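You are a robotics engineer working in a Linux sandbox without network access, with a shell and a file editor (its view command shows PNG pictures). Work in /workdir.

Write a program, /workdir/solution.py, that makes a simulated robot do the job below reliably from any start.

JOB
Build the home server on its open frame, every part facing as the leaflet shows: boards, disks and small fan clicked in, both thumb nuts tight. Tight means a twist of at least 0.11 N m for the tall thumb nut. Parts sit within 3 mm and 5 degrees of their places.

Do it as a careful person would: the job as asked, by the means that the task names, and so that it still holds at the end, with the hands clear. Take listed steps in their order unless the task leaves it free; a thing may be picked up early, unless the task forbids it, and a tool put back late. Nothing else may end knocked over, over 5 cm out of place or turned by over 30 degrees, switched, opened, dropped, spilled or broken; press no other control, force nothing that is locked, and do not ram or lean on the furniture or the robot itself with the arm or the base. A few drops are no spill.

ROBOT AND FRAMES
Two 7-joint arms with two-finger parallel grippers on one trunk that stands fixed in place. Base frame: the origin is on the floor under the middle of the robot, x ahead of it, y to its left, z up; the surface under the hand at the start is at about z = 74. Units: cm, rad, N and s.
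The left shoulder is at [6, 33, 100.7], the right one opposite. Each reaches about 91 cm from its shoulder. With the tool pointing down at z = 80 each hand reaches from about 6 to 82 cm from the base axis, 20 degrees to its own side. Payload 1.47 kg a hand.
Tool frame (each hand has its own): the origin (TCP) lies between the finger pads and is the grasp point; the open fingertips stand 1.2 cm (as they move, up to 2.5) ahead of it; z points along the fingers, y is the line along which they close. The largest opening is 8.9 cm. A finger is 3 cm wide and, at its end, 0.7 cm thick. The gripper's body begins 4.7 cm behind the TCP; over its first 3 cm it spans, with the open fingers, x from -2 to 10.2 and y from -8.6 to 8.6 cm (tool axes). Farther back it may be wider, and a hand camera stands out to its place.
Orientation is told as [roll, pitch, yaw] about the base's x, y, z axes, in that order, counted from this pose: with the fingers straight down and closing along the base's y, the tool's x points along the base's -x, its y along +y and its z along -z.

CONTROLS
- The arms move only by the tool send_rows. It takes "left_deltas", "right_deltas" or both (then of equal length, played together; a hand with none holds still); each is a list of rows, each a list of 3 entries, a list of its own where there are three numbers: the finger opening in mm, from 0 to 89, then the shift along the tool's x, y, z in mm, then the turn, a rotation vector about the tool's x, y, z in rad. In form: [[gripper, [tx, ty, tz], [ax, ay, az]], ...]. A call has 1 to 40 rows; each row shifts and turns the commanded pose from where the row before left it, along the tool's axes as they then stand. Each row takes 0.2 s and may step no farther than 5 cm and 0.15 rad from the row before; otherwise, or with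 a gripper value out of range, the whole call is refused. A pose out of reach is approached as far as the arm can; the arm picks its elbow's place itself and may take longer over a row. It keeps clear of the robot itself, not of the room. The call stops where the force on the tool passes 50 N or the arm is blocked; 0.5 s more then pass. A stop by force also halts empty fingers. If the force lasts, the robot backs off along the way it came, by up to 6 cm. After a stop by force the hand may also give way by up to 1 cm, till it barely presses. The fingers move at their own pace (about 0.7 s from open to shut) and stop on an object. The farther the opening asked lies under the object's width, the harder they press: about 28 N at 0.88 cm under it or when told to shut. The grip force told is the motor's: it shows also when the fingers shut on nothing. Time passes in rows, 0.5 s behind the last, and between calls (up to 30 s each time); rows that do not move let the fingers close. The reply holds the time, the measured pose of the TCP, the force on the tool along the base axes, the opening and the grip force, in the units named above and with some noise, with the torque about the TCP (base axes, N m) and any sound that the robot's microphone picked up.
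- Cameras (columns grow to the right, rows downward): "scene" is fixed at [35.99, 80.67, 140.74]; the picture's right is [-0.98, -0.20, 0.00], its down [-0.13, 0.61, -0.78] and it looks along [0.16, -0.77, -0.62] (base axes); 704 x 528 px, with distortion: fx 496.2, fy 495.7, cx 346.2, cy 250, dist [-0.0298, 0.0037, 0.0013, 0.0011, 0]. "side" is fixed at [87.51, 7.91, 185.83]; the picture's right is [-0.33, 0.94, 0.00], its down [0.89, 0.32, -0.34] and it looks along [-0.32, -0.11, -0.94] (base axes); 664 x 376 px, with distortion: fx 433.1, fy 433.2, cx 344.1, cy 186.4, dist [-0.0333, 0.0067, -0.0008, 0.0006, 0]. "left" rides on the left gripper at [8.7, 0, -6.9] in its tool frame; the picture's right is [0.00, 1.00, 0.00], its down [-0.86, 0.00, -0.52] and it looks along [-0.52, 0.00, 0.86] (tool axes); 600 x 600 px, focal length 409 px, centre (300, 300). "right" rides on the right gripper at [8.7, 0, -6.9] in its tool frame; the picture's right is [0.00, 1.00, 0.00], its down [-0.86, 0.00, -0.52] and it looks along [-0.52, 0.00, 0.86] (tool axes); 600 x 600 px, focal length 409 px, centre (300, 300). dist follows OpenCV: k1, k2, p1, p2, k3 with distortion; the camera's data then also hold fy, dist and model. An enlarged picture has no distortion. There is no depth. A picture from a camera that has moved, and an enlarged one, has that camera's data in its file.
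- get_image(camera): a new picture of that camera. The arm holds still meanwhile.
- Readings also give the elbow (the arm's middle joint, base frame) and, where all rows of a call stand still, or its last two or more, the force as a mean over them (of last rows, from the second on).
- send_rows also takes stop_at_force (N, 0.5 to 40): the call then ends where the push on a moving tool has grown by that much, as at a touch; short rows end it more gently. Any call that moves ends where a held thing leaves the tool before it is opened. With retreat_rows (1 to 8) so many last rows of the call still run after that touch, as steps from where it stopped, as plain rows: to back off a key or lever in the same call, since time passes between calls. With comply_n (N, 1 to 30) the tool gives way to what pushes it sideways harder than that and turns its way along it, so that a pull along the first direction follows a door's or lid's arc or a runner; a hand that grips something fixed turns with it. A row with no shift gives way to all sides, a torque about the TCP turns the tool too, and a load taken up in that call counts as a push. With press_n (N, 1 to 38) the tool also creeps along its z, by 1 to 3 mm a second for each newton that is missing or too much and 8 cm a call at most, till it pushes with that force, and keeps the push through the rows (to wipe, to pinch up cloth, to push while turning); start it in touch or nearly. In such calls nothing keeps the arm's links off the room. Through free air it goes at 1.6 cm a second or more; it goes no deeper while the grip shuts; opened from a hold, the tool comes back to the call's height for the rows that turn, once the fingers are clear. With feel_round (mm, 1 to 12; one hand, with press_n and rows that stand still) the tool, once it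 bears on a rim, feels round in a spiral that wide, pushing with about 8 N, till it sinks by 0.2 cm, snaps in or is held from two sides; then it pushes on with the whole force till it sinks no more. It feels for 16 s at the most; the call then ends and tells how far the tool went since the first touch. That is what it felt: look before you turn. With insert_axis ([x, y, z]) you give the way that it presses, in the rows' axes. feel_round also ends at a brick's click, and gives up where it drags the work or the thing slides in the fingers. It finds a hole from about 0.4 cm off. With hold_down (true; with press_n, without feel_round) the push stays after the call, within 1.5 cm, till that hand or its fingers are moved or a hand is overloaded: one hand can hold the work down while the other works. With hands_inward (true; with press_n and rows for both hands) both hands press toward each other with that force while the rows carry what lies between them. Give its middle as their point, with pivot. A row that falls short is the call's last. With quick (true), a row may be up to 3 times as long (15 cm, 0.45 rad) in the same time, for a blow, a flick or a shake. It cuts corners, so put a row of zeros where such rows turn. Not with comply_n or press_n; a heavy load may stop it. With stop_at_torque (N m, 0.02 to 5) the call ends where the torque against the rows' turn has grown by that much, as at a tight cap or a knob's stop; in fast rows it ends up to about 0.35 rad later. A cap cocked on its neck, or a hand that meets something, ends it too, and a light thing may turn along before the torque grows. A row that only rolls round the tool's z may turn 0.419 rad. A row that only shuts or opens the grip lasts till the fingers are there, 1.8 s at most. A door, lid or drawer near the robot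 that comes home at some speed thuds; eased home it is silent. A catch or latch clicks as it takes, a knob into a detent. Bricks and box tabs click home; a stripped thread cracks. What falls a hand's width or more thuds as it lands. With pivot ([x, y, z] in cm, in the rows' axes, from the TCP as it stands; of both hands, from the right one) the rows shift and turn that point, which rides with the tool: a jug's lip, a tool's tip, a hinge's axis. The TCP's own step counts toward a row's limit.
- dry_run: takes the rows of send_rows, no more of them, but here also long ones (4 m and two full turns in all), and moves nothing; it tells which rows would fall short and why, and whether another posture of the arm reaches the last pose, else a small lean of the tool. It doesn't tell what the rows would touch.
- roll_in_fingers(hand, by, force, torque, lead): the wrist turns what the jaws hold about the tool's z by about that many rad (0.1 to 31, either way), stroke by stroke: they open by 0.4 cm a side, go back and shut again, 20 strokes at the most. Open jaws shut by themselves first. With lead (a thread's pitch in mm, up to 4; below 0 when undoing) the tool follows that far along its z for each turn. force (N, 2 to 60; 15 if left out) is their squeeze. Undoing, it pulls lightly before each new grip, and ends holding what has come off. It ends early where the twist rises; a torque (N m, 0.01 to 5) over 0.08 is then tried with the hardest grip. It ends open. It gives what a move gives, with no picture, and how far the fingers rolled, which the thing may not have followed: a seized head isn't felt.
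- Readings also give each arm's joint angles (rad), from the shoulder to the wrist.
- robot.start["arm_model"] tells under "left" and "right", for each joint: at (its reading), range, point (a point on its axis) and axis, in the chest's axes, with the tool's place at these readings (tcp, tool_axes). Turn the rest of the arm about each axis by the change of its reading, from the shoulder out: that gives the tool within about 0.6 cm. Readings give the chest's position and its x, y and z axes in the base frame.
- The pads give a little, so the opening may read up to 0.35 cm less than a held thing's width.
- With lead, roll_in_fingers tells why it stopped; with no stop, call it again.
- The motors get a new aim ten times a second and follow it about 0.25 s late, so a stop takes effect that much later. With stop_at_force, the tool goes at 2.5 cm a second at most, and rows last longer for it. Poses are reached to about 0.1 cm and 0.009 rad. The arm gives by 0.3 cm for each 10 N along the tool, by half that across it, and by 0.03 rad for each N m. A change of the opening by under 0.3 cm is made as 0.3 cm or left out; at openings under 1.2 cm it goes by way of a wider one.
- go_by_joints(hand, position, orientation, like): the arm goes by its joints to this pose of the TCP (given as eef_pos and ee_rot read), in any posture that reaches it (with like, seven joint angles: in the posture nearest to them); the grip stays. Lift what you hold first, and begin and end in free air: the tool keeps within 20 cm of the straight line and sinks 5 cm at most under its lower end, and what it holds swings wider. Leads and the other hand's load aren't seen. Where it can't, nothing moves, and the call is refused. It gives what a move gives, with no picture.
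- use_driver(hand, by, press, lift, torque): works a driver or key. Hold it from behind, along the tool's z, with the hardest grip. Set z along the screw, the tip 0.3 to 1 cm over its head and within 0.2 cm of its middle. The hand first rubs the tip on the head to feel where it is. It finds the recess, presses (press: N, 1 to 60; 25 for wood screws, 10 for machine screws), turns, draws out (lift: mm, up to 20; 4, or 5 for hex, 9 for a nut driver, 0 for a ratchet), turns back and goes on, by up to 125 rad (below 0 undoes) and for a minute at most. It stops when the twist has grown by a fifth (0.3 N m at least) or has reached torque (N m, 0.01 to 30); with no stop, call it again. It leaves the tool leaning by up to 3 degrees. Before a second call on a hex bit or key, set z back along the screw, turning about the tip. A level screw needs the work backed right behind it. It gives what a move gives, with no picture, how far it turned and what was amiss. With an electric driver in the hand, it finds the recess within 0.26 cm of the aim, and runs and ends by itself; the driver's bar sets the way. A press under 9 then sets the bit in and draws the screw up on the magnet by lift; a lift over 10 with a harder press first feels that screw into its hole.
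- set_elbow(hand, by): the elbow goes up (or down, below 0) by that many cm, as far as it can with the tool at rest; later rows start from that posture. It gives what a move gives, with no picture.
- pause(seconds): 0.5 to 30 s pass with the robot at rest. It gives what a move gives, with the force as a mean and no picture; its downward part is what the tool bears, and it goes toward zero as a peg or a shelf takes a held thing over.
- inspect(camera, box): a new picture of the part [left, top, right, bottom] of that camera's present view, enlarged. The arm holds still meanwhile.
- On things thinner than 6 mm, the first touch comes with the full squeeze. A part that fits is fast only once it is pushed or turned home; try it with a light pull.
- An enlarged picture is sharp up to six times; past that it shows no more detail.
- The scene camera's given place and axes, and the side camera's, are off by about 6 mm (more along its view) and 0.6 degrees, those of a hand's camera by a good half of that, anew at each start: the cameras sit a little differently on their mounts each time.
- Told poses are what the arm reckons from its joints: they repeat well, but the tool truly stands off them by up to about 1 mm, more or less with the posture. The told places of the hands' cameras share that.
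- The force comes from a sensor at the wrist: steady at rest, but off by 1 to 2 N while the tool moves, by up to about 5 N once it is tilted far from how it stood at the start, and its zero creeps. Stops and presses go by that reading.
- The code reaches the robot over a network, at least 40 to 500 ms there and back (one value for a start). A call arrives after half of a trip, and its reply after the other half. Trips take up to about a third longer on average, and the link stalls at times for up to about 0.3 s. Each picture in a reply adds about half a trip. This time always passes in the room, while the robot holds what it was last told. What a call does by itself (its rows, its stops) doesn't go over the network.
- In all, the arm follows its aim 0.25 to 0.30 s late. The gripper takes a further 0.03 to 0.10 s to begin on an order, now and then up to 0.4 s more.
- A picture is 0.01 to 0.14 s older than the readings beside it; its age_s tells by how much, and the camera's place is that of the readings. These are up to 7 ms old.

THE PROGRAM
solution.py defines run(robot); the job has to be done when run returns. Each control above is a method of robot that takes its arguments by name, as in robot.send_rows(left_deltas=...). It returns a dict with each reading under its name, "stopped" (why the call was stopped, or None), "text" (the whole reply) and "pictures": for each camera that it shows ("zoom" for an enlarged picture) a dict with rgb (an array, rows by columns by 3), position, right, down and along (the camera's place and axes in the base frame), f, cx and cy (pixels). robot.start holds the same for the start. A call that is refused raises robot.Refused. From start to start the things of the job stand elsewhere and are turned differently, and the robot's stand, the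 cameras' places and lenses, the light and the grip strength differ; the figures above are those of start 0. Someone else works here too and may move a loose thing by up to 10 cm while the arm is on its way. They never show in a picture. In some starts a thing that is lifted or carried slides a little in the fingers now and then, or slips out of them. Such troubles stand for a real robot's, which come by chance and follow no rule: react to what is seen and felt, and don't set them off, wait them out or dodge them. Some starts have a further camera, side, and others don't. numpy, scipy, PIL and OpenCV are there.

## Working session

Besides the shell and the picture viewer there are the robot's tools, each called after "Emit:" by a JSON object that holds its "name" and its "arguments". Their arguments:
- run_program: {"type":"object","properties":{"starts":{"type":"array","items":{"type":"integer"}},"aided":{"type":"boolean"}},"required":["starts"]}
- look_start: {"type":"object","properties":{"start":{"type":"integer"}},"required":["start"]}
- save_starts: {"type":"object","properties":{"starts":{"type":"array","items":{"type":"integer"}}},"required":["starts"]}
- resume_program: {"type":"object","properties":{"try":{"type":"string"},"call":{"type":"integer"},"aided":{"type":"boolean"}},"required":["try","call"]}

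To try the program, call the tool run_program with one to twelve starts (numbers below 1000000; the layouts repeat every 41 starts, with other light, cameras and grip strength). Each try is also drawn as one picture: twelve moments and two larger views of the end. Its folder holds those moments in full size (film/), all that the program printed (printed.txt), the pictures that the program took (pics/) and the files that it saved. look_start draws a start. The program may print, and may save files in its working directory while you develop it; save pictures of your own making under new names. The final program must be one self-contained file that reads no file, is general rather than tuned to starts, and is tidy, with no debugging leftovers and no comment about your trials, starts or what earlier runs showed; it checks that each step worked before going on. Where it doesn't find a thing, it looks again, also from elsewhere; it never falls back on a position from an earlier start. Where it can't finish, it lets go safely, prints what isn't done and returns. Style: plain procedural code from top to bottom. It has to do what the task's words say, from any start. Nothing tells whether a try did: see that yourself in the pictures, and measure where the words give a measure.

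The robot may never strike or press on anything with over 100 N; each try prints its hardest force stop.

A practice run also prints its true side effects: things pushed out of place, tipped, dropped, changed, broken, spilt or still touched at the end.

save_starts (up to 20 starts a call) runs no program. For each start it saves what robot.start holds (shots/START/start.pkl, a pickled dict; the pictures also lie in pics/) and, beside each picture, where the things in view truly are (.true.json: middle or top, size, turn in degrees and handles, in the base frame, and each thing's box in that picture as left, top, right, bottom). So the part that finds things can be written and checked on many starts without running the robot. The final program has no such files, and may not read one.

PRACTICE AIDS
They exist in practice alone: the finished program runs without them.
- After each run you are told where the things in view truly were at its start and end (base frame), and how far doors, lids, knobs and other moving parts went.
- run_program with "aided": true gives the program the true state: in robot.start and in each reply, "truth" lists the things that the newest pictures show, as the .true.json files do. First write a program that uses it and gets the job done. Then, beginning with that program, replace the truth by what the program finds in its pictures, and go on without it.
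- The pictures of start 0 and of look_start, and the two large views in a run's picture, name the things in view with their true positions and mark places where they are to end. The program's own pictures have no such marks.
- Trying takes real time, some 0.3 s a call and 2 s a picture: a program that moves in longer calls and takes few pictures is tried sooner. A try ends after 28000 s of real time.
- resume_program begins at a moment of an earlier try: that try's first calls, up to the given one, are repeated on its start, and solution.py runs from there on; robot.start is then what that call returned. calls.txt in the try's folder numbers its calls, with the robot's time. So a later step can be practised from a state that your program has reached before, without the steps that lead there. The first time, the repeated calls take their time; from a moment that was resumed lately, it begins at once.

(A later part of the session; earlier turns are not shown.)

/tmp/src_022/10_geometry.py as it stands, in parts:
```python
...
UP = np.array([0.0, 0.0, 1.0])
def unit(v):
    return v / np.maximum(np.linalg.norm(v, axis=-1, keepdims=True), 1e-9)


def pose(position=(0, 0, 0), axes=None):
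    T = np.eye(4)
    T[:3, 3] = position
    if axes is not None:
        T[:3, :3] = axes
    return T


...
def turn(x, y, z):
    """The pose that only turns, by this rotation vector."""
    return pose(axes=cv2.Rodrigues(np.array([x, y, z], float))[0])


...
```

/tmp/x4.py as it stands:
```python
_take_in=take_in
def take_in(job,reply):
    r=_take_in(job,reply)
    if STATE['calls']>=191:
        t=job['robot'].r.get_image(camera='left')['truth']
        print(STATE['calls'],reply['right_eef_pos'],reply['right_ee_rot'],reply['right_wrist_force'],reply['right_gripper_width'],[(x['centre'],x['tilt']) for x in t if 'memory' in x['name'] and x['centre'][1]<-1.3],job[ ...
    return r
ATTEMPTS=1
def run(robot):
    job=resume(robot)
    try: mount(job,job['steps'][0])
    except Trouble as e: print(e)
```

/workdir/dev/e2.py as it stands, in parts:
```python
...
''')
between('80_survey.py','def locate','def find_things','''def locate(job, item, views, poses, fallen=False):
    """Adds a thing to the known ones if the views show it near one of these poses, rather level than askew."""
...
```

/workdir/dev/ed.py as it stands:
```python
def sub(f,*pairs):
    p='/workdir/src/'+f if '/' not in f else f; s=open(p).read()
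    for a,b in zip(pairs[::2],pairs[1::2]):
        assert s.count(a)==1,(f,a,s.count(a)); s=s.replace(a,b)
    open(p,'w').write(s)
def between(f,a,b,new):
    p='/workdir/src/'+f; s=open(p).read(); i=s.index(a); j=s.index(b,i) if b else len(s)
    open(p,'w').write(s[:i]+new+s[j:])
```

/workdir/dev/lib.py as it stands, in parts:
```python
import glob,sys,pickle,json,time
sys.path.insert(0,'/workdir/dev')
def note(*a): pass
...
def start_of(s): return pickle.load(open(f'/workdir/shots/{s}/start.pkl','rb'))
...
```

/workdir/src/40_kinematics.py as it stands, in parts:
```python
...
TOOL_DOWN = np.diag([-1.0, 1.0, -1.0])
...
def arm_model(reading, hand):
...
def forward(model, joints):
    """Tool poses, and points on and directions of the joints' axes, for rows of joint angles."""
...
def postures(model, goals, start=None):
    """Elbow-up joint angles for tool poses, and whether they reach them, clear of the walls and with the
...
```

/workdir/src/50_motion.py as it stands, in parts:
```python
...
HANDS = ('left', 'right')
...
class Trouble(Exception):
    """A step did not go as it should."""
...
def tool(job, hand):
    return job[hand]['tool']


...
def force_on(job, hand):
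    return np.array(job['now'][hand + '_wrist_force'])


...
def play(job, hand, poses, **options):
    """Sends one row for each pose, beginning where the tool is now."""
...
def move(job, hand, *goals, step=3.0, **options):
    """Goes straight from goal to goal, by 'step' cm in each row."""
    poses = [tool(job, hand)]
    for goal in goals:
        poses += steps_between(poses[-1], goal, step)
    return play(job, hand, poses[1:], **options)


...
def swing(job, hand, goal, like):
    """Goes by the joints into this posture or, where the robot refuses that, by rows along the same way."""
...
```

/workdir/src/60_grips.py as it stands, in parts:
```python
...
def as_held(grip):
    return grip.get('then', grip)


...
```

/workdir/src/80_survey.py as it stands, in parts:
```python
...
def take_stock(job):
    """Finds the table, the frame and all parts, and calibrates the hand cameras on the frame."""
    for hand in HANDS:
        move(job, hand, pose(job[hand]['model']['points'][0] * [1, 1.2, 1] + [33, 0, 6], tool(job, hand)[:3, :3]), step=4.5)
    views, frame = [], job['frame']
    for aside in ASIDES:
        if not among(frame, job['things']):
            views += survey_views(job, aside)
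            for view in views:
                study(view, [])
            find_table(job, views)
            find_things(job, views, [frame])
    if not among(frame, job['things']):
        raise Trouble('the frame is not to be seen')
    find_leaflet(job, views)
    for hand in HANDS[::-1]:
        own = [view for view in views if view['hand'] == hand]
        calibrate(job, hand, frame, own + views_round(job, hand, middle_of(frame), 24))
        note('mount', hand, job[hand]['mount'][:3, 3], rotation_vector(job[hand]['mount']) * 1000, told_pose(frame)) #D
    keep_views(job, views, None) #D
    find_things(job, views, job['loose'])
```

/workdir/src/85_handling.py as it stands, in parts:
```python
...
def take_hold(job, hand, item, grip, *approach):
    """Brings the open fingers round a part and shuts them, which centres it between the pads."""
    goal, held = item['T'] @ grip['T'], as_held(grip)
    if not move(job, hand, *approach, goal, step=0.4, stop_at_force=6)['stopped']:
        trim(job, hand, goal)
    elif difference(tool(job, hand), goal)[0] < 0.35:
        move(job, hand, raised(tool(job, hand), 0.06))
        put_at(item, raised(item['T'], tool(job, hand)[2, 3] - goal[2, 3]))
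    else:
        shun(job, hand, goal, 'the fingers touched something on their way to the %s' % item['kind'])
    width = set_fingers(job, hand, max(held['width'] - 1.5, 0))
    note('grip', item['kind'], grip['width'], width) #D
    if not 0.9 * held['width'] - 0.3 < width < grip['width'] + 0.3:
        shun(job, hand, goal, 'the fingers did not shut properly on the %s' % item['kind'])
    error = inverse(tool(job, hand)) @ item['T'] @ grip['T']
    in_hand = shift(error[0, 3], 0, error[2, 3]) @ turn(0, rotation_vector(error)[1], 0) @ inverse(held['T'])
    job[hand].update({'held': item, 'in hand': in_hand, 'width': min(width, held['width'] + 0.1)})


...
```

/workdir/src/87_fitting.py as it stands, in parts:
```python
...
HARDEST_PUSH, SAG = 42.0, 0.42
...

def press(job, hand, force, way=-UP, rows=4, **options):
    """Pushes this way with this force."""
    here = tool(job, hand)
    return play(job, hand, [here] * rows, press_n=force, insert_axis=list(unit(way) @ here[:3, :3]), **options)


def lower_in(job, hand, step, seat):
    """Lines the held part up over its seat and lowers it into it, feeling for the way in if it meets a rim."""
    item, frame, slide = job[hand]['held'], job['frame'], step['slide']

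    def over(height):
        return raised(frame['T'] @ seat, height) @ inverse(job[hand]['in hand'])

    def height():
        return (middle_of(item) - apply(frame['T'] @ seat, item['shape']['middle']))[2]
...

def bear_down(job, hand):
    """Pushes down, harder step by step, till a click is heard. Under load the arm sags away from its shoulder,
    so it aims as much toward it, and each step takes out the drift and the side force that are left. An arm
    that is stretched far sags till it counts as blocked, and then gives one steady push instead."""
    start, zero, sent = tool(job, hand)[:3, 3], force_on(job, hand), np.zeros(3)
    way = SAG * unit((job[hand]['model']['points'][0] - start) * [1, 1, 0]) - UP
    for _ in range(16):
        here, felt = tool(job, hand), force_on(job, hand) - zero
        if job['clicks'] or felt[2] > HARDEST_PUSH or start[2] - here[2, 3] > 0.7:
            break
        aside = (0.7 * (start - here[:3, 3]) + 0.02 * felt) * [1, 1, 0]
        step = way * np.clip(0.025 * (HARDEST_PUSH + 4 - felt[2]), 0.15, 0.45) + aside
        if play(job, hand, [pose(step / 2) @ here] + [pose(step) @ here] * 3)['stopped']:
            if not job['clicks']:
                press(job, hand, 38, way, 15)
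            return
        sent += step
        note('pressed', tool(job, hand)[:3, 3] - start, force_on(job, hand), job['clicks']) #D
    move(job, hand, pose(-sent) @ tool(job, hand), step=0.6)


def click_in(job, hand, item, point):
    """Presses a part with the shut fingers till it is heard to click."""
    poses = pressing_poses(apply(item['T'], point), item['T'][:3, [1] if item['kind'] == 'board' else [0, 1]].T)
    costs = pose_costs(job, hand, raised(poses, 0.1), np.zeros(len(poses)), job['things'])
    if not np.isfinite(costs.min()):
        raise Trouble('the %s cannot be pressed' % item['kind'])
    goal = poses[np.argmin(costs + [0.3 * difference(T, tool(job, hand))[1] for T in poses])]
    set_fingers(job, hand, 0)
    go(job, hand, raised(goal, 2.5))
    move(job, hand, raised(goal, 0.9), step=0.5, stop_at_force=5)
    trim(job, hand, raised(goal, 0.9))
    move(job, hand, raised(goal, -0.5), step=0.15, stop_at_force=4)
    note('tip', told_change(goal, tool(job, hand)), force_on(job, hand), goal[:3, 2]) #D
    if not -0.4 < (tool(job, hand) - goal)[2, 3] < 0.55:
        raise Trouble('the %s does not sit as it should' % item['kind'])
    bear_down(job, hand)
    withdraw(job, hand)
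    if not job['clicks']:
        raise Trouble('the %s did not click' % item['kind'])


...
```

```bash
cd /workdir; cat > /tmp/e.py <<'E'
import sys; sys.path.insert(0,'/workdir/dev')
from ed import *
sub('80_survey.py','''        move(job, hand, pose(job[hand]['model']['points'][0] * [1, 1.2, 1] + [33, 0, 6], tool(job, hand)[:3, :3]), step=4.5)
''','''        ready = pose(job[hand]['model']['points'][0] * [1, 1.15, 1] + [33, 0, 6], TOOL_DOWN) @ turn(0, 0, np.pi)
        swing(job, hand, ready, postures(job[hand]['model'], [ready])[0][0])
''')
sub('85_handling.py','''    goal, held = item['T'] @ grip['T'], as_held(grip)
''','''    goal, held, clicks = item['T'] @ grip['T'], as_held(grip), job['clicks']
''','''    if not 0.9 * held['width']''','''    if job['clicks'] > clicks:
        raise Trouble('the %s clicked in as it was gripped' % item['kind'])
    if not 0.9 * held['width']''')
between('87_fitting.py','def bear_down','def click_in','''def bear_down(job, hand):
    """Pushes down, harder step by step, till a click is heard. Under load the arm sags away from its shoulder,
    so it aims as much toward it, and each step takes out the drift and the side force that are left. Without a click,
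    one steady push follows, and then a light circling one, as a part that has leant over latches when it comes upright."""
    start, zero, sent = tool(job, hand)[:3, 3], force_on(job, hand), np.zeros(3)
    way = SAG * unit((job[hand]['model']['points'][0] - start) * [1, 1, 0]) - UP
    for count in itertools.count():
        here, felt = tool(job, hand), force_on(job, hand) - zero
        if job['clicks'] or felt[2] > HARDEST_PUSH or start[2] - here[2, 3] > 0.7 or count > 15:
            move(job, hand, pose(-sent) @ here, step=0.6)
            break
        aside = (0.7 * (start - here[:3, 3]) + 0.02 * felt) * [1, 1, 0]
        step = way * np.clip(0.025 * (HARDEST_PUSH + 4 - felt[2]), 0.15, 0.45) + aside
        if play(job, hand, [pose(step / 2) @ here] + [pose(step) @ here] * 3)['stopped']:
            break
        sent += step
        note('pressed', tool(job, hand)[:3, 3] - start, force_on(job, hand), job['clicks']) #D
    for force, radius in [(38, 0), (10, 0.4), (10, 0.8)]:
        if not job['clicks'] and np.linalg.norm(tool(job, hand)[:3, 3] - start) < 0.7:
            circle = [radius * np.array([np.cos(angle), np.sin(angle), 0]) for angle in np.linspace(0, 2 * np.pi, 13)]
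            press(job, hand, force, way, [np.zeros(3)] * 3 + circle + [np.zeros(3)] * 2)
            note('circled', force, radius, tool(job, hand)[:3, 3] - start, force_on(job, hand), job['clicks']) #D


''')
between('87_fitting.py','def press(job','def lower_in','''def press(job, hand, force, way=-UP, places=np.zeros((4, 3)), **options):
    """Pushes this way with this force, while the tool goes to these places, counted from where it is."""
    here = tool(job, hand)
    return play(job, hand, [pose(place) @ here for place in places], press_n=force,
                insert_axis=list(unit(way) @ here[:3, :3]), **options)


''')
E
python3 /tmp/e.py; cat > /tmp/b.py <<'E'
import sys; sys.path.insert(0,'/workdir/dev')
from lib import *
for s in range(30):
    r=start_of(s); o=[s]
    for h in HANDS:
        m=arm_model(r,h); m['walls']=(-59,74)
        ready=pose(m['points'][0]*[1,1.15,1]+[33,0,6],TOOL_DOWN)@turn(0,0,np.pi)
        q,ok=postures(m,[ready]); P,pts,_=forward(m,np.linspace(r[h+'_joint angles'],q[0],20))
        sg=1 if h=='left' else -1
        o+=[ok[0],round(P[:,2,3].min()-P[0,2,3],1),round((sg*P[:,1,3]).min()-sg*P[0,1,3],1),round((sg*pts[:,3,1]).max()-sg*pts[0,3,1],1),round((sg*pts[:,3:5,1]).max()),'|']
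    print(*o)
E
python3 /tmp/b.py; python3 dev/build.py /tmp/x4.py runs/024_start40/c172.pkl
```

```text
0 True 0.0 0.0 1.9 37 | True 0.0 0.0 0.0 46 |
1 True 0.0 -0.1 11.3 37 | True 0.0 0.0 3.7 37 |
2 True -0.7 0.0 0.6 37 | True 0.0 0.0 0.1 50 |
3 True 0.0 0.0 0.0 43 | True -0.0 0.0 0.8 37 |
4 True 0.0 0.0 0.0 44 | True 0.0 0.0 3.2 37 |
5 True 0.0 0.0 0.0 46 | True 0.0 0.0 0.0 45 |
6 True 0.0 -1.6 11.3 37 | True 0.0 0.0 3.2 37 |
7 True 0.0 0.0 0.1 37 | True 0.0 0.0 1.6 37 |
8 True 0.0 0.0 0.0 42 | True 0.0 0.0 5.7 37 |
9 True 0.0 0.0 0.4 44 | True 0.0 0.0 2.2 38 |
10 True 0.0 0.0 0.5 44 | True 0.0 0.0 0.0 47 |
11 True -1.3 -0.7 6.6 37 | True 0.0 0.0 2.1 37 |
12 True -1.5 0.0 0.0 38 | True 0.0 0.0 1.9 37 |
13 True -0.6 0.0 0.0 37 | True 0.0 0.0 11.4 37 |
14 True 0.0 0.0 0.0 38 | True 0.0 0.0 1.7 37 |
15 True -1.9 0.0 0.0 45 | True 0.0 0.0 1.1 40 |
16 True -2.0 0.0 0.0 39 | True 0.0 0.0 1.1 40 |
17 True 0.0 0.0 0.3 37 | True 0.0 0.0 0.0 47 |
18 True 0.0 0.0 0.0 45 | True -7.5 0.0 0.0 45 |
19 True 0.0 0.0 0.0 46 | True 0.0 0.0 0.5 41 |
20 True 0.0 0.0 0.0 37 | True -2.0 0.0 0.0 50 |
21 True -2.0 0.0 0.0 43 | True -0.1 0.0 0.4 37 |
22 True 0.0 -5.8 6.2 40 | True 0.0 0.0 3.6 37 |
23 True 0.0 0.0 0.0 38 | True -5.8 0.0 0.0 44 |
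24 True 0.0 0.0 1.6 37 | True 0.0 0.0 0.0 49 |
25 True 0.0 0.0 0.3 37 | True 0.0 0.0 0.0 51 |
26 True 0.0 0.0 0.1 42 | True 0.0 0.0 2.5 37 |
27 True 0.0 0.0 0.2 41 | True 0.0 0.0 0.2 42 |
28 True 0.0 0.0 0.0 37 | True -1.1 0.0 0.0 41 |
29 True 0.0 0.0 0.0 37 | True 0.0 0.0 0.8 40 |
2258 lines
```

Emit:
{"name": "resume_program", "arguments": {"try": "024_start40", "call": 172, "aided": true}}

```text
start 40: the program ran to its end; ended at 398 s after 62 calls; force stops 0; side effects: none; picture: runs/026_start40/film.png
truly, at the start (base frame, cm): open computer frame middle [70.5, -0.4, 75.7], turned -89.0 degrees; processor middle [53.3, 11.4, 75.3], turned -75.0 degrees; copper cooler middle [51.8, 37.4, 75.8], turned 78.0 degrees; large case fan middle [67.8, -33.0, 78.0], turned -101.0 degrees; large case fan middle [87.5, -28.3, 78.0], turned -83.0 degrees; power supply middle [75.6, -23.4, 78.1], turned 98.0 degrees; motherboard middle [69.9, 34.0, 77.1], turned -95.0 degrees; small orange fan middle [65.4, 42.7, 74.7], turned -137.0 degrees; tall thumb nut middle [53.9, 46.9, 74.8], turned -109.0 degrees; tall thumb nut middle [46.3, -12.1, 74.8], turned 169.0 degrees; red memory stick middle [51.5, -27.2, 76.3], turned -78.0 degrees; blue disk middle [54.1, -39.5, 78.1], turned -78.0 degrees; red memory stick middle [52.4, -31.3, 76.3], turned -78.0 degrees; blue disk middle [55.0, -43.6, 78.1], turned -78.0 degrees; network card middle [77.9, -35.9, 74.7], turned 79.0 degrees; slotted parts holder middle [53.2, -35.4, 75.2], turned -78.0 degrees
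truly, at the end (base frame, cm): open computer frame middle [70.5, -0.4, 75.7], turned -89.0 degrees; processor middle [70.4, 5.4, 76.5], turned -90.0 degrees; copper cooler middle [51.8, 37.4, 75.8], turned 78.0 degrees; large case fan middle [67.8, -33.0, 78.0], turned -101.0 degrees; large case fan middle [87.5, -28.3, 78.0], turned -83.0 degrees; power supply middle [75.6, -23.4, 78.1], turned 98.0 degrees; motherboard middle [68.3, 4.5, 77.3], turned -89.0 degrees; small orange fan middle [65.4, 42.7, 74.7], turned -137.0 degrees; tall thumb nut middle [53.9, 46.9, 74.8], turned -109.0 degrees; tall thumb nut middle [46.3, -12.1, 74.8], turned 169.0 degrees; red memory stick middle [69.5, -0.2, 77.6], turned 91.0 degrees; blue disk middle [54.1, -39.5, 78.1], turned -78.0 degrees; red memory stick middle [69.5, -2.6, 77.6], turned -89.0 degrees; blue disk middle [55.0, -43.6, 78.1], turned -78.0 degrees; network card middle [77.9, -35.9, 74.7], turned 79.0 degrees; black foam pad middle [53.3, 11.4, 74.5], turned -75.0 degrees
193 [68.39, -2.53, 81.87] [0.005, -0.002, -3.127] [-0.4, 0.7, 0.0] 0.67 [([69.6, -2.5, 78.7], 0)] 0
194 [68.29, -2.61, 81.81] [-0.002, -0.007, -3.136] [-0.5, 0.6, -0.4] 0.67 [([69.5, -2.6, 78.6], 1)] 0
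195 [68.33, -2.55, 80.96] [0.002, 0.009, -3.128] [-0.6, 0.4, -0.5] 0.67 [([69.6, -2.6, 77.8], 1)] 0
196 [68.36, -2.53, 80.93] [-0.003, 0.004, -3.13] [-2.8, -0.2, 8.7] 0.7 [([69.6, -2.5, 77.7], 0)] 0
197 [68.4, -2.63, 80.93] [-0.003, 0.004, -3.131] [-0.2, -1.7, 0.0] 1.66 [([69.6, -2.5, 77.7], 0)] 0
198 [68.2, -2.64, 87.11] [0.0, -0.004, -3.13] [-0.6, 0.3, -0.2] 1.66 [([69.6, -2.5, 77.7], 0)] 0
199 [68.21, -2.64, 87.12] [0.0, -0.004, -3.13] [-0.5, 0.2, 0.1] 0.0 [([69.6, -2.5, 77.7], 0)] 0
200 [70.39, -2.5, 84.48] [0.002, 0.264, -3.131] [-0.3, 0.6, 0.1] 0.0 [([69.6, -2.5, 77.7], 0)] 0
201 [70.47, -2.63, 82.98] [0.002, 0.264, -3.131] [-0.2, 0.4, 0.1] 0.0 [([69.6, -2.5, 77.7], 0)] 0
202 [70.41, -2.5, 82.89] [0.002, 0.264, -3.131] [-0.1, 0.5, 0.2] 0.0 [([69.6, -2.5, 77.7], 0)] 0
203 [70.49, -2.42, 82.18] [0.0, 0.26, -3.128] [-0.5, 0.5, 0.7] 0.0 [([69.6, -2.5, 77.7], 1)] 0
204 [70.4, -2.51, 82.16] [-0.003, 0.265, -3.129] [-0.3, 0.6, 4.9] 0.0 [([69.6, -2.6, 77.7], 2)] 0
205 [70.44, -2.45, 82.17] [-0.003, 0.271, -3.131] [-0.4, 0.1, 8.9] 0.0 [([69.6, -2.5, 77.7], 1)] 0
206 [70.38, -2.5, 82.16] [-0.005, 0.274, -3.129] [0.3, 0.2, 13.1] 0.0 [([69.5, -2.6, 77.7], 2)] 0
207 [70.4, -2.47, 82.16] [-0.007, 0.277, -3.131] [-0.6, -0.5, 18.2] 0.0 [([69.6, -2.5, 77.7], 1)] 0
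208 [70.41, -2.5, 82.14] [-0.01, 0.283, -3.131] [-0.5, -0.6, 21.9] 0.0 [([69.6, -2.6, 77.7], 1)] 0
209 [70.41, -2.49, 82.14] [-0.012, 0.286, -3.131] [-1.9, -1.0, 27.2] 0.0 [([69.6, -2.5, 77.7], 1)] 0
210 [70.41, -2.56, 82.12] [-0.014, 0.291, -3.131] [-1.7, -1.7, 31.3] 0.0 [([69.6, -2.6, 77.7], 2)] 0
211 [70.33, -2.45, 82.04] [-0.014, 0.291, -3.132] [-3.7, -1.8, 35.1] 0.0 [([69.5, -2.6, 77.6], 0)] 1
212 [70.53, -2.46, 82.06] [0.0, 0.259, -3.127] [-1.0, 0.9, 1.0] 0.0 [([69.5, -2.6, 77.6], 0)] 1
213 [69.45, -2.49, 88.95] [0.0, 0.26, -3.127] [-0.3, 0.5, -0.1] 0.0 [([69.5, -2.6, 77.6], 0)] 1
```

```bash
cd /workdir && ls && ls src dev runs | head -120 && wc -l src/*
```

```text
dev
pics
runs
shots
solution.py
src
start0
view
dev:
aid.py
base.py
build.py
c1.py
cov.py
e1.py
e2.py
e3.py
ed.py
f1.py
fake.py
lib.py
load.py
mm.py
mont.py
p1.py
p2.py
p3.py
p4.py
p5.py
p6.py
p7.py
p8.py
q1.py
q2.py
q3.py
r1.py
refine.py
s1.py
spy.py
t1.py
t10.py
t11.py
t2.py
t20.py
t3.py
t4.py
t5.py
t6.py
t7.py
t8.py
t9.py
tab.py
tri.py
w1.py
w2.py
w3.py
w4.py
w5.py
w6.py
w7.py
x1.py
x2.py
x3.py

runs:
002_start1
004_start0
005_start0
006_start0
007_start0
008_start1
009_start1
009_start2
009_start20
010_start1
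010_start2
010_start9
011_start0
011_start10
011_start13
011_start22
011_start24
011_start8
012_start1
012_start20
012_start26
013_start1
013_start26
013_start7
014_start0
014_start10
014_start13
014_start16
014_start2
014_start20
014_start26
014_start3
014_start4
014_start5
014_start7
014_start8
015_start5
016_start5
017_start10
017_start12
017_start13
017_start16
017_start18
017_start20
017_start23
017_start3
017_start4
017_start5
017_start7
017_start8
018_start0
018_start1
018_start11
018_start14
018_start15
018_start17
018_start19
018_start2
018_start21
018_start22
018_start6
018_start9
019_start0
    77 src/10_geometry.py
   214 src/20_models.py
   155 src/30_fit.py
   195 src/35_search.py
    79 src/40_kinematics.py
    33 src/45_clearance.py
   240 src/50_motion.py
    85 src/55_looking.py
   143 src/60_grips.py
   180 src/65_planning.py
    40 src/70_seats.py
   205 src/80_survey.py
   168 src/85_handling.py
   254 src/87_fitting.py
   125 src/90_run.py
  2193 total
```

```bash
cd /workdir && cat src/87_fitting*
```

```text
# ---------------------------------------------------------------- fitting a part in

NUT_TORQUE = 0.16
UPRIGHT_REACH, LONGEST_PULL = 70.0, 4.4
HARDEST_PUSH, SAG = 42.0, 0.42


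def look_at_server(job, view, seat):
    frame = job['frame']
    before = frame['T']
    share = fit(frame, [view], job['things'], [0.3, 0.3, 1e-4, 1e-5, 1e-5, 0.02], before @ seat, (0.6, 0.3, 0.15, 0.1))
    note('server', round(share, 2), frame['seen'], told_change(before @ seat, frame['T'] @ seat)) #D
    if share < SEEN:
        put_at(frame, before)
        if frame['seen'] >= 30:
            raise Trouble('the frame is not where it was')


def side_view(job, hand):
    """The parked hand's picture of what this hand holds, set right by the server that shows in it."""
    frame = job['frame']
    view, twin = picture(job, other_hand(hand), corners_of(job[hand]['held']), 7.0), copy_at(frame, frame['T'])
    others = without(job['things'], *group_of(frame))
    share = fit(twin, [view], others, [0.3] * 3 + [1e-5] * 3, reaches=(0.6, 0.3, 0.15, 0.1))
    note('side', round(share, 2), twin['seen'], told_change(frame['T'], twin['T'])) #D
    if share > SEEN:
        view['T'] = frame['T'] @ inverse(twin['T']) @ view['T']
    return view


def check_facing(item, view):
    """A part with a yellow mark must not show it in another of the places where it could be."""
    form, eye = item['shape'], view['T'][:3, 3]

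    def yellowness(T, spot):
        column, row = np.clip(project(view, apply(T, spot))[0], 3, PICTURE_SIZE - 4).astype(int)
        patch = view['log'][row - 3:row + 4, column - 3:column + 4].mean((0, 1))
        return opponent(patch)[1] * (unit(eye - apply(T, spot)) @ T[:3, 2] > 0.2)

    for spot in ((form['low'] + form['high']) / 2)[form['material'] == MATERIALS.index('yellow')]:
        note('facing', round(yellowness(item['T'], spot), 2), np.round([yellowness(T, spot) for T in look_alikes(item, item['T'])], 2)) #D
        if max(yellowness(T, spot) for T in look_alikes(item, item['T'])) > max(yellowness(item['T'], spot), 0) + 0.45:
            raise Trouble('the %s faces the wrong way' % item['kind'])


def look_at_seat(job, hand, seat):
    """Finds the server and the held part in the same picture."""
    item = job[hand]['held']
    view = picture(job, hand, np.vstack([corners_of(item), apply(job['frame']['T'] @ seat, corners(item['shape']))]), 4.0)
    look_at_server(job, view, seat)
    side = side_view(job, hand)
    look_in_hand(job, hand, view, side)
    check_facing(item, view)
    STATE['calls'] -= 1; snap(job, 'seat ' + item['kind'], view, [item] + group_of(job['frame'])); STATE['calls'] += 1 #D
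    snap(job, 'side ' + item['kind'], side, [item] + group_of(job['frame'])) #D


def press(job, hand, force, way=-UP, places=np.zeros((4, 3)), **options):
    """Pushes this way with this force, while the tool goes to these places, counted from where it is."""
    here = tool(job, hand)
    return play(job, hand, [pose(place) @ here for place in places], press_n=force,
                insert_axis=list(unit(way) @ here[:3, :3]), **options)


def lower_in(job, hand, step, seat):
    """Lines the held part up over its seat and lowers it into it, feeling for the way in if it meets a rim."""
    item, frame, slide = job[hand]['held'], job['frame'], step['slide']

    def over(height):
        return raised(frame['T'] @ seat, height) @ inverse(job[hand]['in hand'])

    def height():
        return (middle_of(item) - apply(frame['T'] @ seat, item['shape']['middle']))[2]

    def told(name): note(name, told_change(np.eye(4), inverse(frame['T'] @ seat) @ item['T']), force_on(job, hand), job['clicks']) #D
    bring(job, hand, raised(frame['T'] @ seat, slide + 3.0))
    for _ in range(3):
        look_at_seat(job, hand, seat)
        move(job, hand, over(slide + 2.0), over(slide + 0.5), step=0.5, stop_at_force=6)
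        look_at_seat(job, hand, seat)
        trim(job, hand, over(slide + 0.5))
        move(job, hand, over(-0.6), step=0.12, stop_at_force=5)
        told('touch') #D
        if height() > max(step['rim'], slide - 0.3) or item['kind'] == 'processor' and height() > step['rim']:
            press(job, hand, 8, feel_round=4)
            told('felt') #D
        for _ in range(0 if item['kind'] == 'nut' else 4):
            before = height()
            press(job, hand, 10, comply_n=2)
            told('pushed') #D
            if before - height() < 0.1 or job['clicks']:
                break
        if height() < step['rim'] + 0.08 or job['clicks']:
            return
        move(job, hand, raised(tool(job, hand), slide + 1.0), over(slide + 3.0), step=0.5, stop_at_force=20)
    raise Trouble('the %s does not go into its place' % item['kind'])


def pressing_poses(point, closings):
    """Tool poses in which the shut fingers bear on a point from above, as they close along one of these lines."""
    poses = []
    for closing, way, lean in itertools.product(closings, [1, -1], np.radians([0, -15, 15, -30, 30, -45, 45])):
        edge = np.sign(lean) * FINGER_HALF * np.cos(lean) * (1 - abs(lean) / 0.78) * np.cross(way * closing, -UP)
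        poses.append(shift(*edge) @ tool_at_tip(point, way * closing, -UP, lean, 0))
    return np.array(poses)


def bear_down(job, hand):
    """Pushes down, harder step by step, till a click is heard. Under load the arm sags away from its shoulder,
    so it aims as much toward it, and each step takes out the drift and the side force that are left. Without a click,
    one steady push follows, and then a light circling one, as a part that has leant over latches when it comes upright."""
    start, zero, sent = tool(job, hand)[:3, 3], force_on(job, hand), np.zeros(3)
    way = SAG * unit((job[hand]['model']['points'][0] - start) * [1, 1, 0]) - UP
    for count in itertools.count():
        here, felt = tool(job, hand), force_on(job, hand) - zero
        if job['clicks'] or felt[2] > HARDEST_PUSH or start[2] - here[2, 3] > 0.7 or count > 15:
            move(job, hand, pose(-sent) @ here, step=0.6)
            break
        aside = (0.7 * (start - here[:3, 3]) + 0.02 * felt) * [1, 1, 0]
        step = way * np.clip(0.025 * (HARDEST_PUSH + 4 - felt[2]), 0.15, 0.45) + aside
        if play(job, hand, [pose(step / 2) @ here] + [pose(step) @ here] * 3)['stopped']:
            break
        sent += step
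        note('pressed', tool(job, hand)[:3, 3] - start, force_on(job, hand), job['clicks']) #D
    for force, radius in [(38, 0), (10, 0.4), (10, 0.8)]:
        if not job['clicks'] and np.linalg.norm(tool(job, hand)[:3, 3] - start) < 0.7:
            circle = [radius * np.array([np.cos(angle), np.sin(angle), 0]) for angle in np.linspace(0, 2 * np.pi, 13)]
            press(job, hand, force, way, [np.zeros(3)] * 3 + circle + [np.zeros(3)] * 2)
            note('circled', force, radius, tool(job, hand)[:3, 3] - start, force_on(job, hand), job['clicks']) #D


def click_in(job, hand, item, point):
    """Presses a part with the shut fingers till it is heard to click."""
    poses = pressing_poses(apply(item['T'], point), item['T'][:3, [1] if item['kind'] == 'board' else [0, 1]].T)
    costs = pose_costs(job, hand, raised(poses, 0.1), np.zeros(len(poses)), job['things'])
    if not np.isfinite(costs.min()):
        raise Trouble('the %s cannot be pressed' % item['kind'])
    goal = poses[np.argmin(costs + [0.3 * difference(T, tool(job, hand))[1] for T in poses])]
    set_fingers(job, hand, 0)
    go(job, hand, raised(goal, 2.5))
    move(job, hand, raised(goal, 0.9), step=0.5, stop_at_force=5)
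    trim(job, hand, raised(goal, 0.9))
    move(job, hand, raised(goal, -0.5), step=0.15, stop_at_force=4)
    note('tip', told_change(goal, tool(job, hand)), force_on(job, hand), goal[:3, 2]) #D
    if not -0.4 < (tool(job, hand) - goal)[2, 3] < 0.55:
        raise Trouble('the %s does not sit as it should' % item['kind'])
    bear_down(job, hand)
    withdraw(job, hand)
    if not job['clicks']:
        raise Trouble('the %s did not click' % item['kind'])


def screw_down(job, hand):
    """Turns the held nut till it is tight."""
    job[hand]['held'] = None
    for _ in range(3):
        reply = take_in(job, job['robot'].roll_in_fingers(hand=hand, by=25, force=20, torque=NUT_TORQUE, lead=1.0))
        job[hand]['asked'] = opening_of(job, hand)
        note('rolled', reply.get('fingers rolled'), reply['stopped']) #D
        if reply['stopped']:
            break
    if 'torque' not in str(reply['stopped']):
        raise Trouble('the nut did not come tight')


def check_seat(job, hand, item, step):
    """Looks whether a part that was let go sits in its seat."""
    view = picture(job, hand, corners_of(item), 4.0)
    look_at_server(job, view, step['seat'])
    item['T'] = nearest_goal(job, item, step)
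    before = item['T'] #D
    share = fit(item, [view], job['things'], [0.05, 0.05, 0.2, 0.02, 0.02, 0.02], reaches=(0.4, 0.2, 0.1))
    note('SEATED', item['kind'], round(share, 2), item['seen'], told_change(before, item['T'])) #D
    snap(job, 'in ' + item['kind'], view, [item]) #D
    if item['seen'] >= 12 and (share < SEEN or not is_seated(job, item, step)):
        raise Trouble('the %s does not sit as it should' % item['kind'])


def slides(job, item):
    """The best few shifts by which a part may slide to where it can be gripped, with their costs."""
    others, (front, right, left) = without(job['things'], item), job['table']
    farthest = max(corners_of(item), key=lambda corner: np.linalg.norm(toward_shoulder(job, corner)))
    snug, found = min(clearance(item['shape'], raised(item['T'], 0.2), others)[0], 0) - 0.15, []
    for heading, length in itertools.product(np.radians(range(0, 360, 15)), (1.5, 3, 5, 8, 12)):
        step = length * np.array([np.cos(heading), np.sin(heading), 0])
        end = middle_of(item) + step
        path = [pose(share * step + 0.2 * UP) @ item['T'] for share in np.linspace(0, 1, 7)]
        if end[0] > front + 4 and right + 4 < end[1] < left - 4:
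            too_far = max(np.linalg.norm(toward_shoulder(job, farthest + step)) - UPRIGHT_REACH, 0)
            overlap = max(snug - clearance(item['shape'], path, others).min(), 0)
            found.append((step, 0.3 * length + 40 * overlap + too_far + np.random.uniform(0, 2)))
    steps, costs = zip(*sorted(found, key=lambda each: each[1])[:50])
    ends = [pose(step) @ item['T'] for step in steps]
    grips = [grip for grip in job['grips'][item['kind']]
             if comes_down(grip, item['T'][2, :3]) and (grip['cost'] < 3 or as_held(grip) is not grip)]
    gripping = np.hstack([cost_table(job, hand, item, ends, grips, 0.75) for hand in HANDS]).min(1, initial=12)
    return sorted(zip(steps, costs + gripping), key=lambda each: each[1])[:12]


def way_to_drag(job, item):
    """The hand, the pose of its shut fingers on top of a part, and the shift that best frees the part."""
    middle, others, ways = middle_of(item), without(job['things'], item), []
    top = middle + UP * (20 - cast(middle + 20 * UP, -UP[None], [item])[0][0])
    poses = pressing_poses(top, [apply(turn(0, 0, angle), [1, 0, 0]) for angle in np.radians(range(0, 180, 30))])
    for hand, (step, cost) in itertools.product(HANDS, slides(job, item)):
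        costs = sum(pose_costs(job, hand, pose(share * step + 0.1 * UP) @ poses, np.zeros(len(poses)), others)
                    for share in (0, 0.5, 1))
        ways.append((cost + costs.min() / 3, [(hand, poses[costs.argmin()], step)]))
    return cheapest(*ways)[1]


def drag_free(job, item):
    """Sets the shut fingers lightly on a part that cannot be gripped, and slides it to where there is more room."""
    for hand, goal, step in way_to_drag(job, item):
        note('DRAG', hand, goal[:3, 3], step, goal[:3, 2]) #D
        before = middle_of(item)
        travel(job, hand, hover_over(goal))
        look_closely(job, hand, item, AT_REST[item['uneven']])
        goal = pose(middle_of(item) - before) @ goal
        set_fingers(job, hand, 0)
        move(job, hand, raised(goal, 3.0), raised(goal, -0.5), step=0.2, stop_at_force=3)
        here = tool(job, hand)
        play(job, hand, [here] * 3 + steps_between(here, pose(step) @ here, 0.4), press_n=5, comply_n=9,
             insert_axis=list(-here[2, :3]))
        note('dragged', told_change(here, tool(job, hand)), force_on(job, hand)) #D
        put_at(item, pose((tool(job, hand) - here)[:3, 3] * [1, 1, 0]) @ item['T'])
        withdraw(job, hand)


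def pull_frame(job, point):
    """Slides the frame a little toward the nearer arm, if that cannot reach straight down at this point."""
    frame, toward = job['frame'], toward_shoulder(job, point)
    too_far = np.linalg.norm(toward) - UPRIGHT_REACH
    length = min(too_far + 1.0, max(LONGEST_PULL - job['pulled'], too_far - 0.5))
    if too_far < 0 or length < 0.2:
        return
    pull = unit(toward) * length
    legs = cheapest(*[(cost + abs(np.cross(frame['T'][:3, :3] @ grip['T'][:3, 3], unit(pull))[2]), [(hand, grip)])
                      for hand, takes in ways_to_take(job, frame).items() for grip, cost in zip(*takes)])[1]
    for hand, grip in legs:
        note('PULL', hand, pull, grip['T'][:3, 3], grip['T'][:3, 2], grip['width']) #D
        grasp(job, hand, frame, grip)
        job[hand]['held'] = None
        goal = pose(pull) @ tool(job, hand)
        for _ in range(2):
            move(job, hand, goal, step=0.2, stop_at_force=25)
            note('pulled', told_change(goal, tool(job, hand)), force_on(job, hand)) #D
        job['pulled'] += length - difference(tool(job, hand), goal)[0]
        put_at(frame, pose(pull) @ frame['T'])
        open_up(job, hand)
        withdraw(job, hand)
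        look_again(job)
```

```bash
cd /workdir && cat src/90_run.py src/85_handling.py
```

```text
# ---------------------------------------------------------------- the job

ATTEMPTS = 8


def part_in_the_way(job, item):
    """A loose part that keeps the hands from this one and can be put aside, with the leg that does it."""
    parts = [each for each in without(job['loose'], item) if each['kind'] in GRIP_PLACES and among(each, job['things'])]
    for other in sorted(parts, key=lambda each: np.linalg.norm(middle_of(each) - middle_of(item)))[:4]:
        if way_aside(dict(job, things=without(job['things'], other)), item)[1]:
            level_nut(other)
            for leg in way_aside(job, other)[1]:
                return other, leg
    return None, None


def make_room(job, item):
    """For a part that cannot be gripped, puts aside what is in the way or else slides the part out."""
    other, leg = part_in_the_way(job, item)
    if not other:
        drag_free(job, item)
        raise Trouble('there was no way to take hold of the %s' % item['kind'])
    hand, grip, T = leg
    pick_up(job, hand, other, grip)
    put_down(job, hand, T)


def fetch(job, item, step):
    """Gets a part into a hand that can fit it in. Returns that hand and the part's pose on the frame."""
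    for leg in range(6):
        level_nut(item)
        goals = goals_of(job, step)
        legs = plan(job, item, goals, REGRIP * (1 + leg))
        if not legs:
            make_room(job, item)
            continue
        (hand, grip, T), *further = legs
        pick_up(job, hand, item, grip)
        for taker, grip, goal in further:
            hand_over(job, hand, T, grip)
            hand, T = taker, goal
        if among(T, goals):
            return hand, inverse(job['frame']['T']) @ T
        put_down(job, hand, T)
        if np.abs(T[2, :3]).max() < 0.99:
            look_again(job, item)
    raise Trouble('the %s cannot be brought to its place' % item['kind'])


def fit_nut(job, item, step):
    """A nut that stands on its stud already is not lifted off again."""
    pull_frame(job, goals_of(job, step)[0][:3, 3])
    legs = plan(job, item, goals_of(job, step), np.inf) if is_seated(job, item, step, 0.7) else []
    if legs and fit_for_seat(item, legs[0][1]):
        hand, grip, _ = legs[0]
        grasp(job, hand, item, grip)
    else:
        hand, seat = fetch(job, item, step)
        lower_in(job, hand, step, seat)
    screw_down(job, hand)
    withdraw(job, hand)
    check_seat(job, hand, item, step)


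def fit_part(job, item, step):
    hand, seat = fetch(job, item, step)
    lower_in(job, hand, step, seat)
    open_up(job, hand)
    withdraw(job, hand)
    item['T'] = job['frame']['T'] @ seat
    if not step['point']:
        check_seat(job, hand, item, step)
    elif not job['clicks']:
        click_in(job, hand, item, step['point'])


def mount(job, step):
    """Does one step of the leaflet. After a mishap it frees the hands, finds all things anew and begins again."""
    kind, job['clicks'] = step['kind'], 0
    for hand in HANDS:
        job[hand]['shunned'] = []
    item = max((each for each in job['loose'] if each['kind'] == kind), key=lambda each: among(each, job['things']))
    item['seat'] = step['seat']
    for attempt in range(ATTEMPTS):
        try:
            if attempt:
                free_hands(job)
                if step['point'] and job['clicks']:
                    break
                look_again(job, item, ASIDES[(attempt - 1) % len(ASIDES)])
            if not among(item, job['things']):
                raise Trouble('the %s is not to be seen' % kind)
            if kind == 'nut':
                fit_nut(job, item, step)
            elif step['point'] or not is_seated(job, item, step):
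                fit_part(job, item, step)
            break
        except (Trouble, job['robot'].Refused) as trouble:
            print('Mishap: %s.' % trouble)
            note('TROUBLE', kind, trouble) #D
    else:
        raise Trouble('the %s could not be fitted' % kind)
    item['T'] = nearest_goal(job, item, step)
    job['frame']['mounted'].append(item)
    job['loose'], job['things'] = without(job['loose'], item), without(job['things'], item) + [item]


def run(robot):
    job, steps = begin(robot), leaflet_steps()
    try:
        take_stock(job)
        while steps:
            mount(job, steps[0])
            steps.pop(0)
    except (Trouble, robot.Refused) as trouble:
        print('Stopped, as %s.' % trouble)
    try:
        free_hands(job)
        for hand in HANDS:
            park(job, hand)
    except (Trouble, robot.Refused) as trouble:
        print('The hands are not clear, as %s.' % trouble)
    print('Not done: %s.' % ', '.join(step['kind'] for step in steps) if steps else 'The server is built.')


# ---------------------------------------------------------------- picking up and putting down

HELD_FAST, SLID = [0.15, 0.05, 0.03, 0.005, 0.008, 0.008], [0.5, 0.05, 0.6, 0.01, 0.15, 0.01]
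AT_REST = {False: [0.7, 0.7, 0.01, 0.006, 0.006, 0.12], True: [0.7, 0.7, 0.1, 0.015, 0.015, 0.12]}
SEEN = 0.45


def level_nut(item):
    """Turns a lying nut about its own axis till its y points up, as its grips are laid out that way."""
    if item['kind'] == 'nut' and abs(item['T'][2, 2]) < 0.7:
        item['T'] = item['T'] @ turn(0, 0, -np.arctan2(item['T'][2, 0], item['T'][2, 1]))


def look_closely(job, hand, item, spread):
    """Fits a thing anew from where the hand is."""
    view, before = picture(job, hand, corners_of(item), 2.5), item['T']
    tries = []
    for x, y in [(0, 0), (0.7, 0), (-0.7, 0), (0, 0.7), (0, -0.7)]:
        put_at(item, shift(x, y, 0) @ before)
        tries.append((fit(item, [view], job['things'], spread) - 0.1 * bool(tries), item['T']))
        if tries[-1][0] > 0.7:
            break
    share, T = max(tries, key=lambda each: each[0])
    put_at(item, T) #D
    note('see', item['kind'], round(share, 2), item['seen'], len(tries), told_pose(item), 'moved', told_change(before, item['T'])) #D
    snap(job, 'see ' + item['kind'], view, [item]) #D
    is_there = share >= SEEN + 0.15 * (difference(before, T)[0] > 1.0)
    put_at(item, T if is_there else before)
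    if not is_there:
        raise Trouble('the %s is not where it was' % item['kind'])


def look_in_hand(job, hand, view, *side_views):
    """Finds how the held part sits in the fingers, where it may have slid."""
    item, here = job[hand]['held'], tool(job, hand)
    before, others = item['T'], without(job['things'], item)
    fit(item, [view], others, HELD_FAST, here, (0.4, 0.2, 0.12, 0.1))
    note('in hand', item['kind'], item['seen'], told_change(inverse(here) @ before, inverse(here) @ item['T']), opening_of(job, hand)) #D
    share = fit(copy_at(item, item['T']), [view, *side_views], others, np.divide(HELD_FAST, 3), here, (0.1,))
    tries = [(share + 0.06, item['T'])]
    for drop in (0, 0.8, 1.6) if side_views else (0,):
        slid = copy_at(item, backed(here, -drop) @ inverse(here) @ before)
        share = fit(slid, [view, *side_views], others, SLID, here, (1.2, 0.8, 0.4, 0.2, 0.12, 0.1))
        note('   two', round(tries[0][0] - .06, 2), round(share, 2), slid['seen'], told_change(inverse(here) @ item['T'], inverse(here) @ slid['T'])) if not drop or share > tries[0][0] else 0 #D
        if share > SEEN and np.abs(corners_of(slid) - corners_of(item)).max() > 0.15:
            tries.append((share, slid['T']))
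    item['T'] = max(tries, key=lambda each: each[0])[1]
    if item['T'] is not tries[0][1]: note('  SLID', told_change(inverse(here) @ before, inverse(here) @ item['T'])) #D
    job[hand]['in hand'] = inverse(here) @ item['T']


def trim(job, hand, goal):
    """Takes out what a move has left between the tool and its goal."""
    for _ in range(2):
        distance, angle = difference(tool(job, hand), goal)
        if distance + 6 * angle > 0.09:
            move(job, hand, goal, step=0.5, stop_at_force=8)


def take_hold(job, hand, item, grip, *approach):
    """Brings the open fingers round a part and shuts them, which centres it between the pads."""
    goal, held, clicks = item['T'] @ grip['T'], as_held(grip), job['clicks']
    if not move(job, hand, *approach, goal, step=0.4, stop_at_force=6)['stopped']:
        trim(job, hand, goal)
    elif difference(tool(job, hand), goal)[0] < 0.35:
        move(job, hand, raised(tool(job, hand), 0.06))
        put_at(item, raised(item['T'], tool(job, hand)[2, 3] - goal[2, 3]))
    else:
        shun(job, hand, goal, 'the fingers touched something on their way to the %s' % item['kind'])
    width = set_fingers(job, hand, max(held['width'] - 1.5, 0))
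    note('grip', item['kind'], grip['width'], width) #D
    if job['clicks'] > clicks:
        raise Trouble('the %s clicked in as it was gripped' % item['kind'])
    if not 0.9 * held['width'] - 0.3 < width < grip['width'] + 0.3:
        shun(job, hand, goal, 'the fingers did not shut properly on the %s' % item['kind'])
    error = inverse(tool(job, hand)) @ item['T'] @ grip['T']
    in_hand = shift(error[0, 3], 0, error[2, 3]) @ turn(0, rotation_vector(error)[1], 0) @ inverse(held['T'])
    job[hand].update({'held': item, 'in hand': in_hand, 'width': min(width, held['width'] + 0.1)})


def grasp(job, hand, item, grip):
    """Comes down over a resting thing, looks at it and takes hold of it."""
    if not among(item, job['things']):
        raise Trouble('the %s is not to be seen' % item['kind'])
    travel(job, hand, hover_over(item['T'] @ grip['T']))
    look_closely(job, hand, item, AT_REST[item['uneven']])
    level_nut(item)
    item['taken from'] = item['T']
    set_fingers(job, hand, loose(grip['width']))
    take_hold(job, hand, item, grip, backed(item['T'] @ grip['T'], 3.5))


def pick_up(job, hand, item, grip):
    grasp(job, hand, item, grip)
    if as_held(grip) is grip:
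        view = picture(job, hand, corners_of(item))
        look_in_hand(job, hand, view)
        snap(job, 'hold ' + item['kind'], view, [item]) #D
    else:
        toward = -tool(job, hand)[:3, 2] * [1, 1, 0]
        move(job, hand, pose(8.0 * toward) @ tool(job, hand), step=0.4, stop_at_force=15)
        note('tipped', opening_of(job, hand), force_on(job, hand)) #D
    here = tool(job, hand)
    lifts = np.array([raised(here, height) for height in (3.2, 4.0, 5.0, 6.0)])
    goal = [*lifts[is_high_enough(job, hand, lifts)], raised(here, 7.0)][0]
    play(job, hand, steps_between(here, raised(here, 2.5), 0.4) + steps_between(raised(here, 2.5), goal, 1.2))


def bring(job, hand, T):
    """Carries the held part to this pose in free air."""
    travel(job, hand, T @ inverse(job[hand]['in hand']))


def open_up(job, hand):
    job[hand]['held'] = None
    set_fingers(job, hand, loose(job[hand]['width'] + 0.1))


def withdraw(job, hand):
    """Draws the hand back to where it can look at what it has left."""
    here = tool(job, hand)
    play(job, hand, steps_between(here, backed(here, 3.0), 0.6) + steps_between(backed(here, 3.0), hover_over(here), 1.5))


def put_down(job, hand, T):
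    item = job[hand]['held']
    bring(job, hand, raised(T, 3.0))
    look_in_hand(job, hand, picture(job, hand, corners_of(item)))
    goal = T @ inverse(job[hand]['in hand'])
    if not move(job, hand, raised(goal, 2.5), raised(goal, 0.6), step=0.5, stop_at_force=5)['stopped']:
        move(job, hand, raised(goal, -1.0), step=0.1, stop_at_force=3)
    note('down', item['kind'], told_change(T, item['T']), force_on(job, hand)) #D
    open_up(job, hand)
    withdraw(job, hand)
    item.update(T=raised(item['T'], T[2, 3] - item['T'][2, 3]), uneven=False)


def hand_over(job, giver, T, grip):
    """The other hand takes the held part in mid-air, with this grip."""
    item, taker = job[giver]['held'], other_hand(giver)
    bring(job, giver, T)
    look_in_hand(job, giver, picture(job, giver, corners_of(item)))
    go(job, taker, item['T'] @ grip['T'] @ shift(0, 0, -12))
    set_fingers(job, taker, loose(grip['width']))
    for back in (8, 4.5):
        move(job, taker, item['T'] @ grip['T'] @ shift(0, 0, -back), step=0.5, stop_at_force=5)
        look_closely(job, taker, item, [0.3, 0.3, 0.3, 0.03, 0.03, 0.03])
        job[giver]['in hand'] = inverse(tool(job, giver)) @ item['T']
    take_hold(job, taker, item, grip, item['T'] @ grip['T'] @ shift(0, 0, -3.5))
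    open_up(job, giver)
    move(job, giver, tool(job, giver) @ shift(0, 0, -10), step=1.0)


def free_hands(job):
    """Draws both hands out of where they are, and puts down what they hold."""
    for hand in sorted(HANDS, key=lambda each: bool(job[each]['held'])):
        item = job[hand]['held']
        if not item and opening_of(job, hand) > job[hand]['asked'] + 0.2:
            set_fingers(job, hand, loose(opening_of(job, hand)))
        if room_for(job, hand, [tool(job, hand)], obstacles(job, hand))[0] < 2.0:
            withdraw(job, hand)
        if item:
            places = [item['taken from']] + spots(job, item, [UPRIGHT] + RESTS.get(item['kind'], ALL_SIDES[1:]))
            grip = dict(T=inverse(job[hand]['in hand']), width=job[hand]['width'])
            legs = carries(job, item, {hand: ([grip], np.zeros(1))}, places, 3.0 * (np.arange(len(places)) > 0))[1]
            put_down(job, hand, legs[0][2] if legs else places[0])
```

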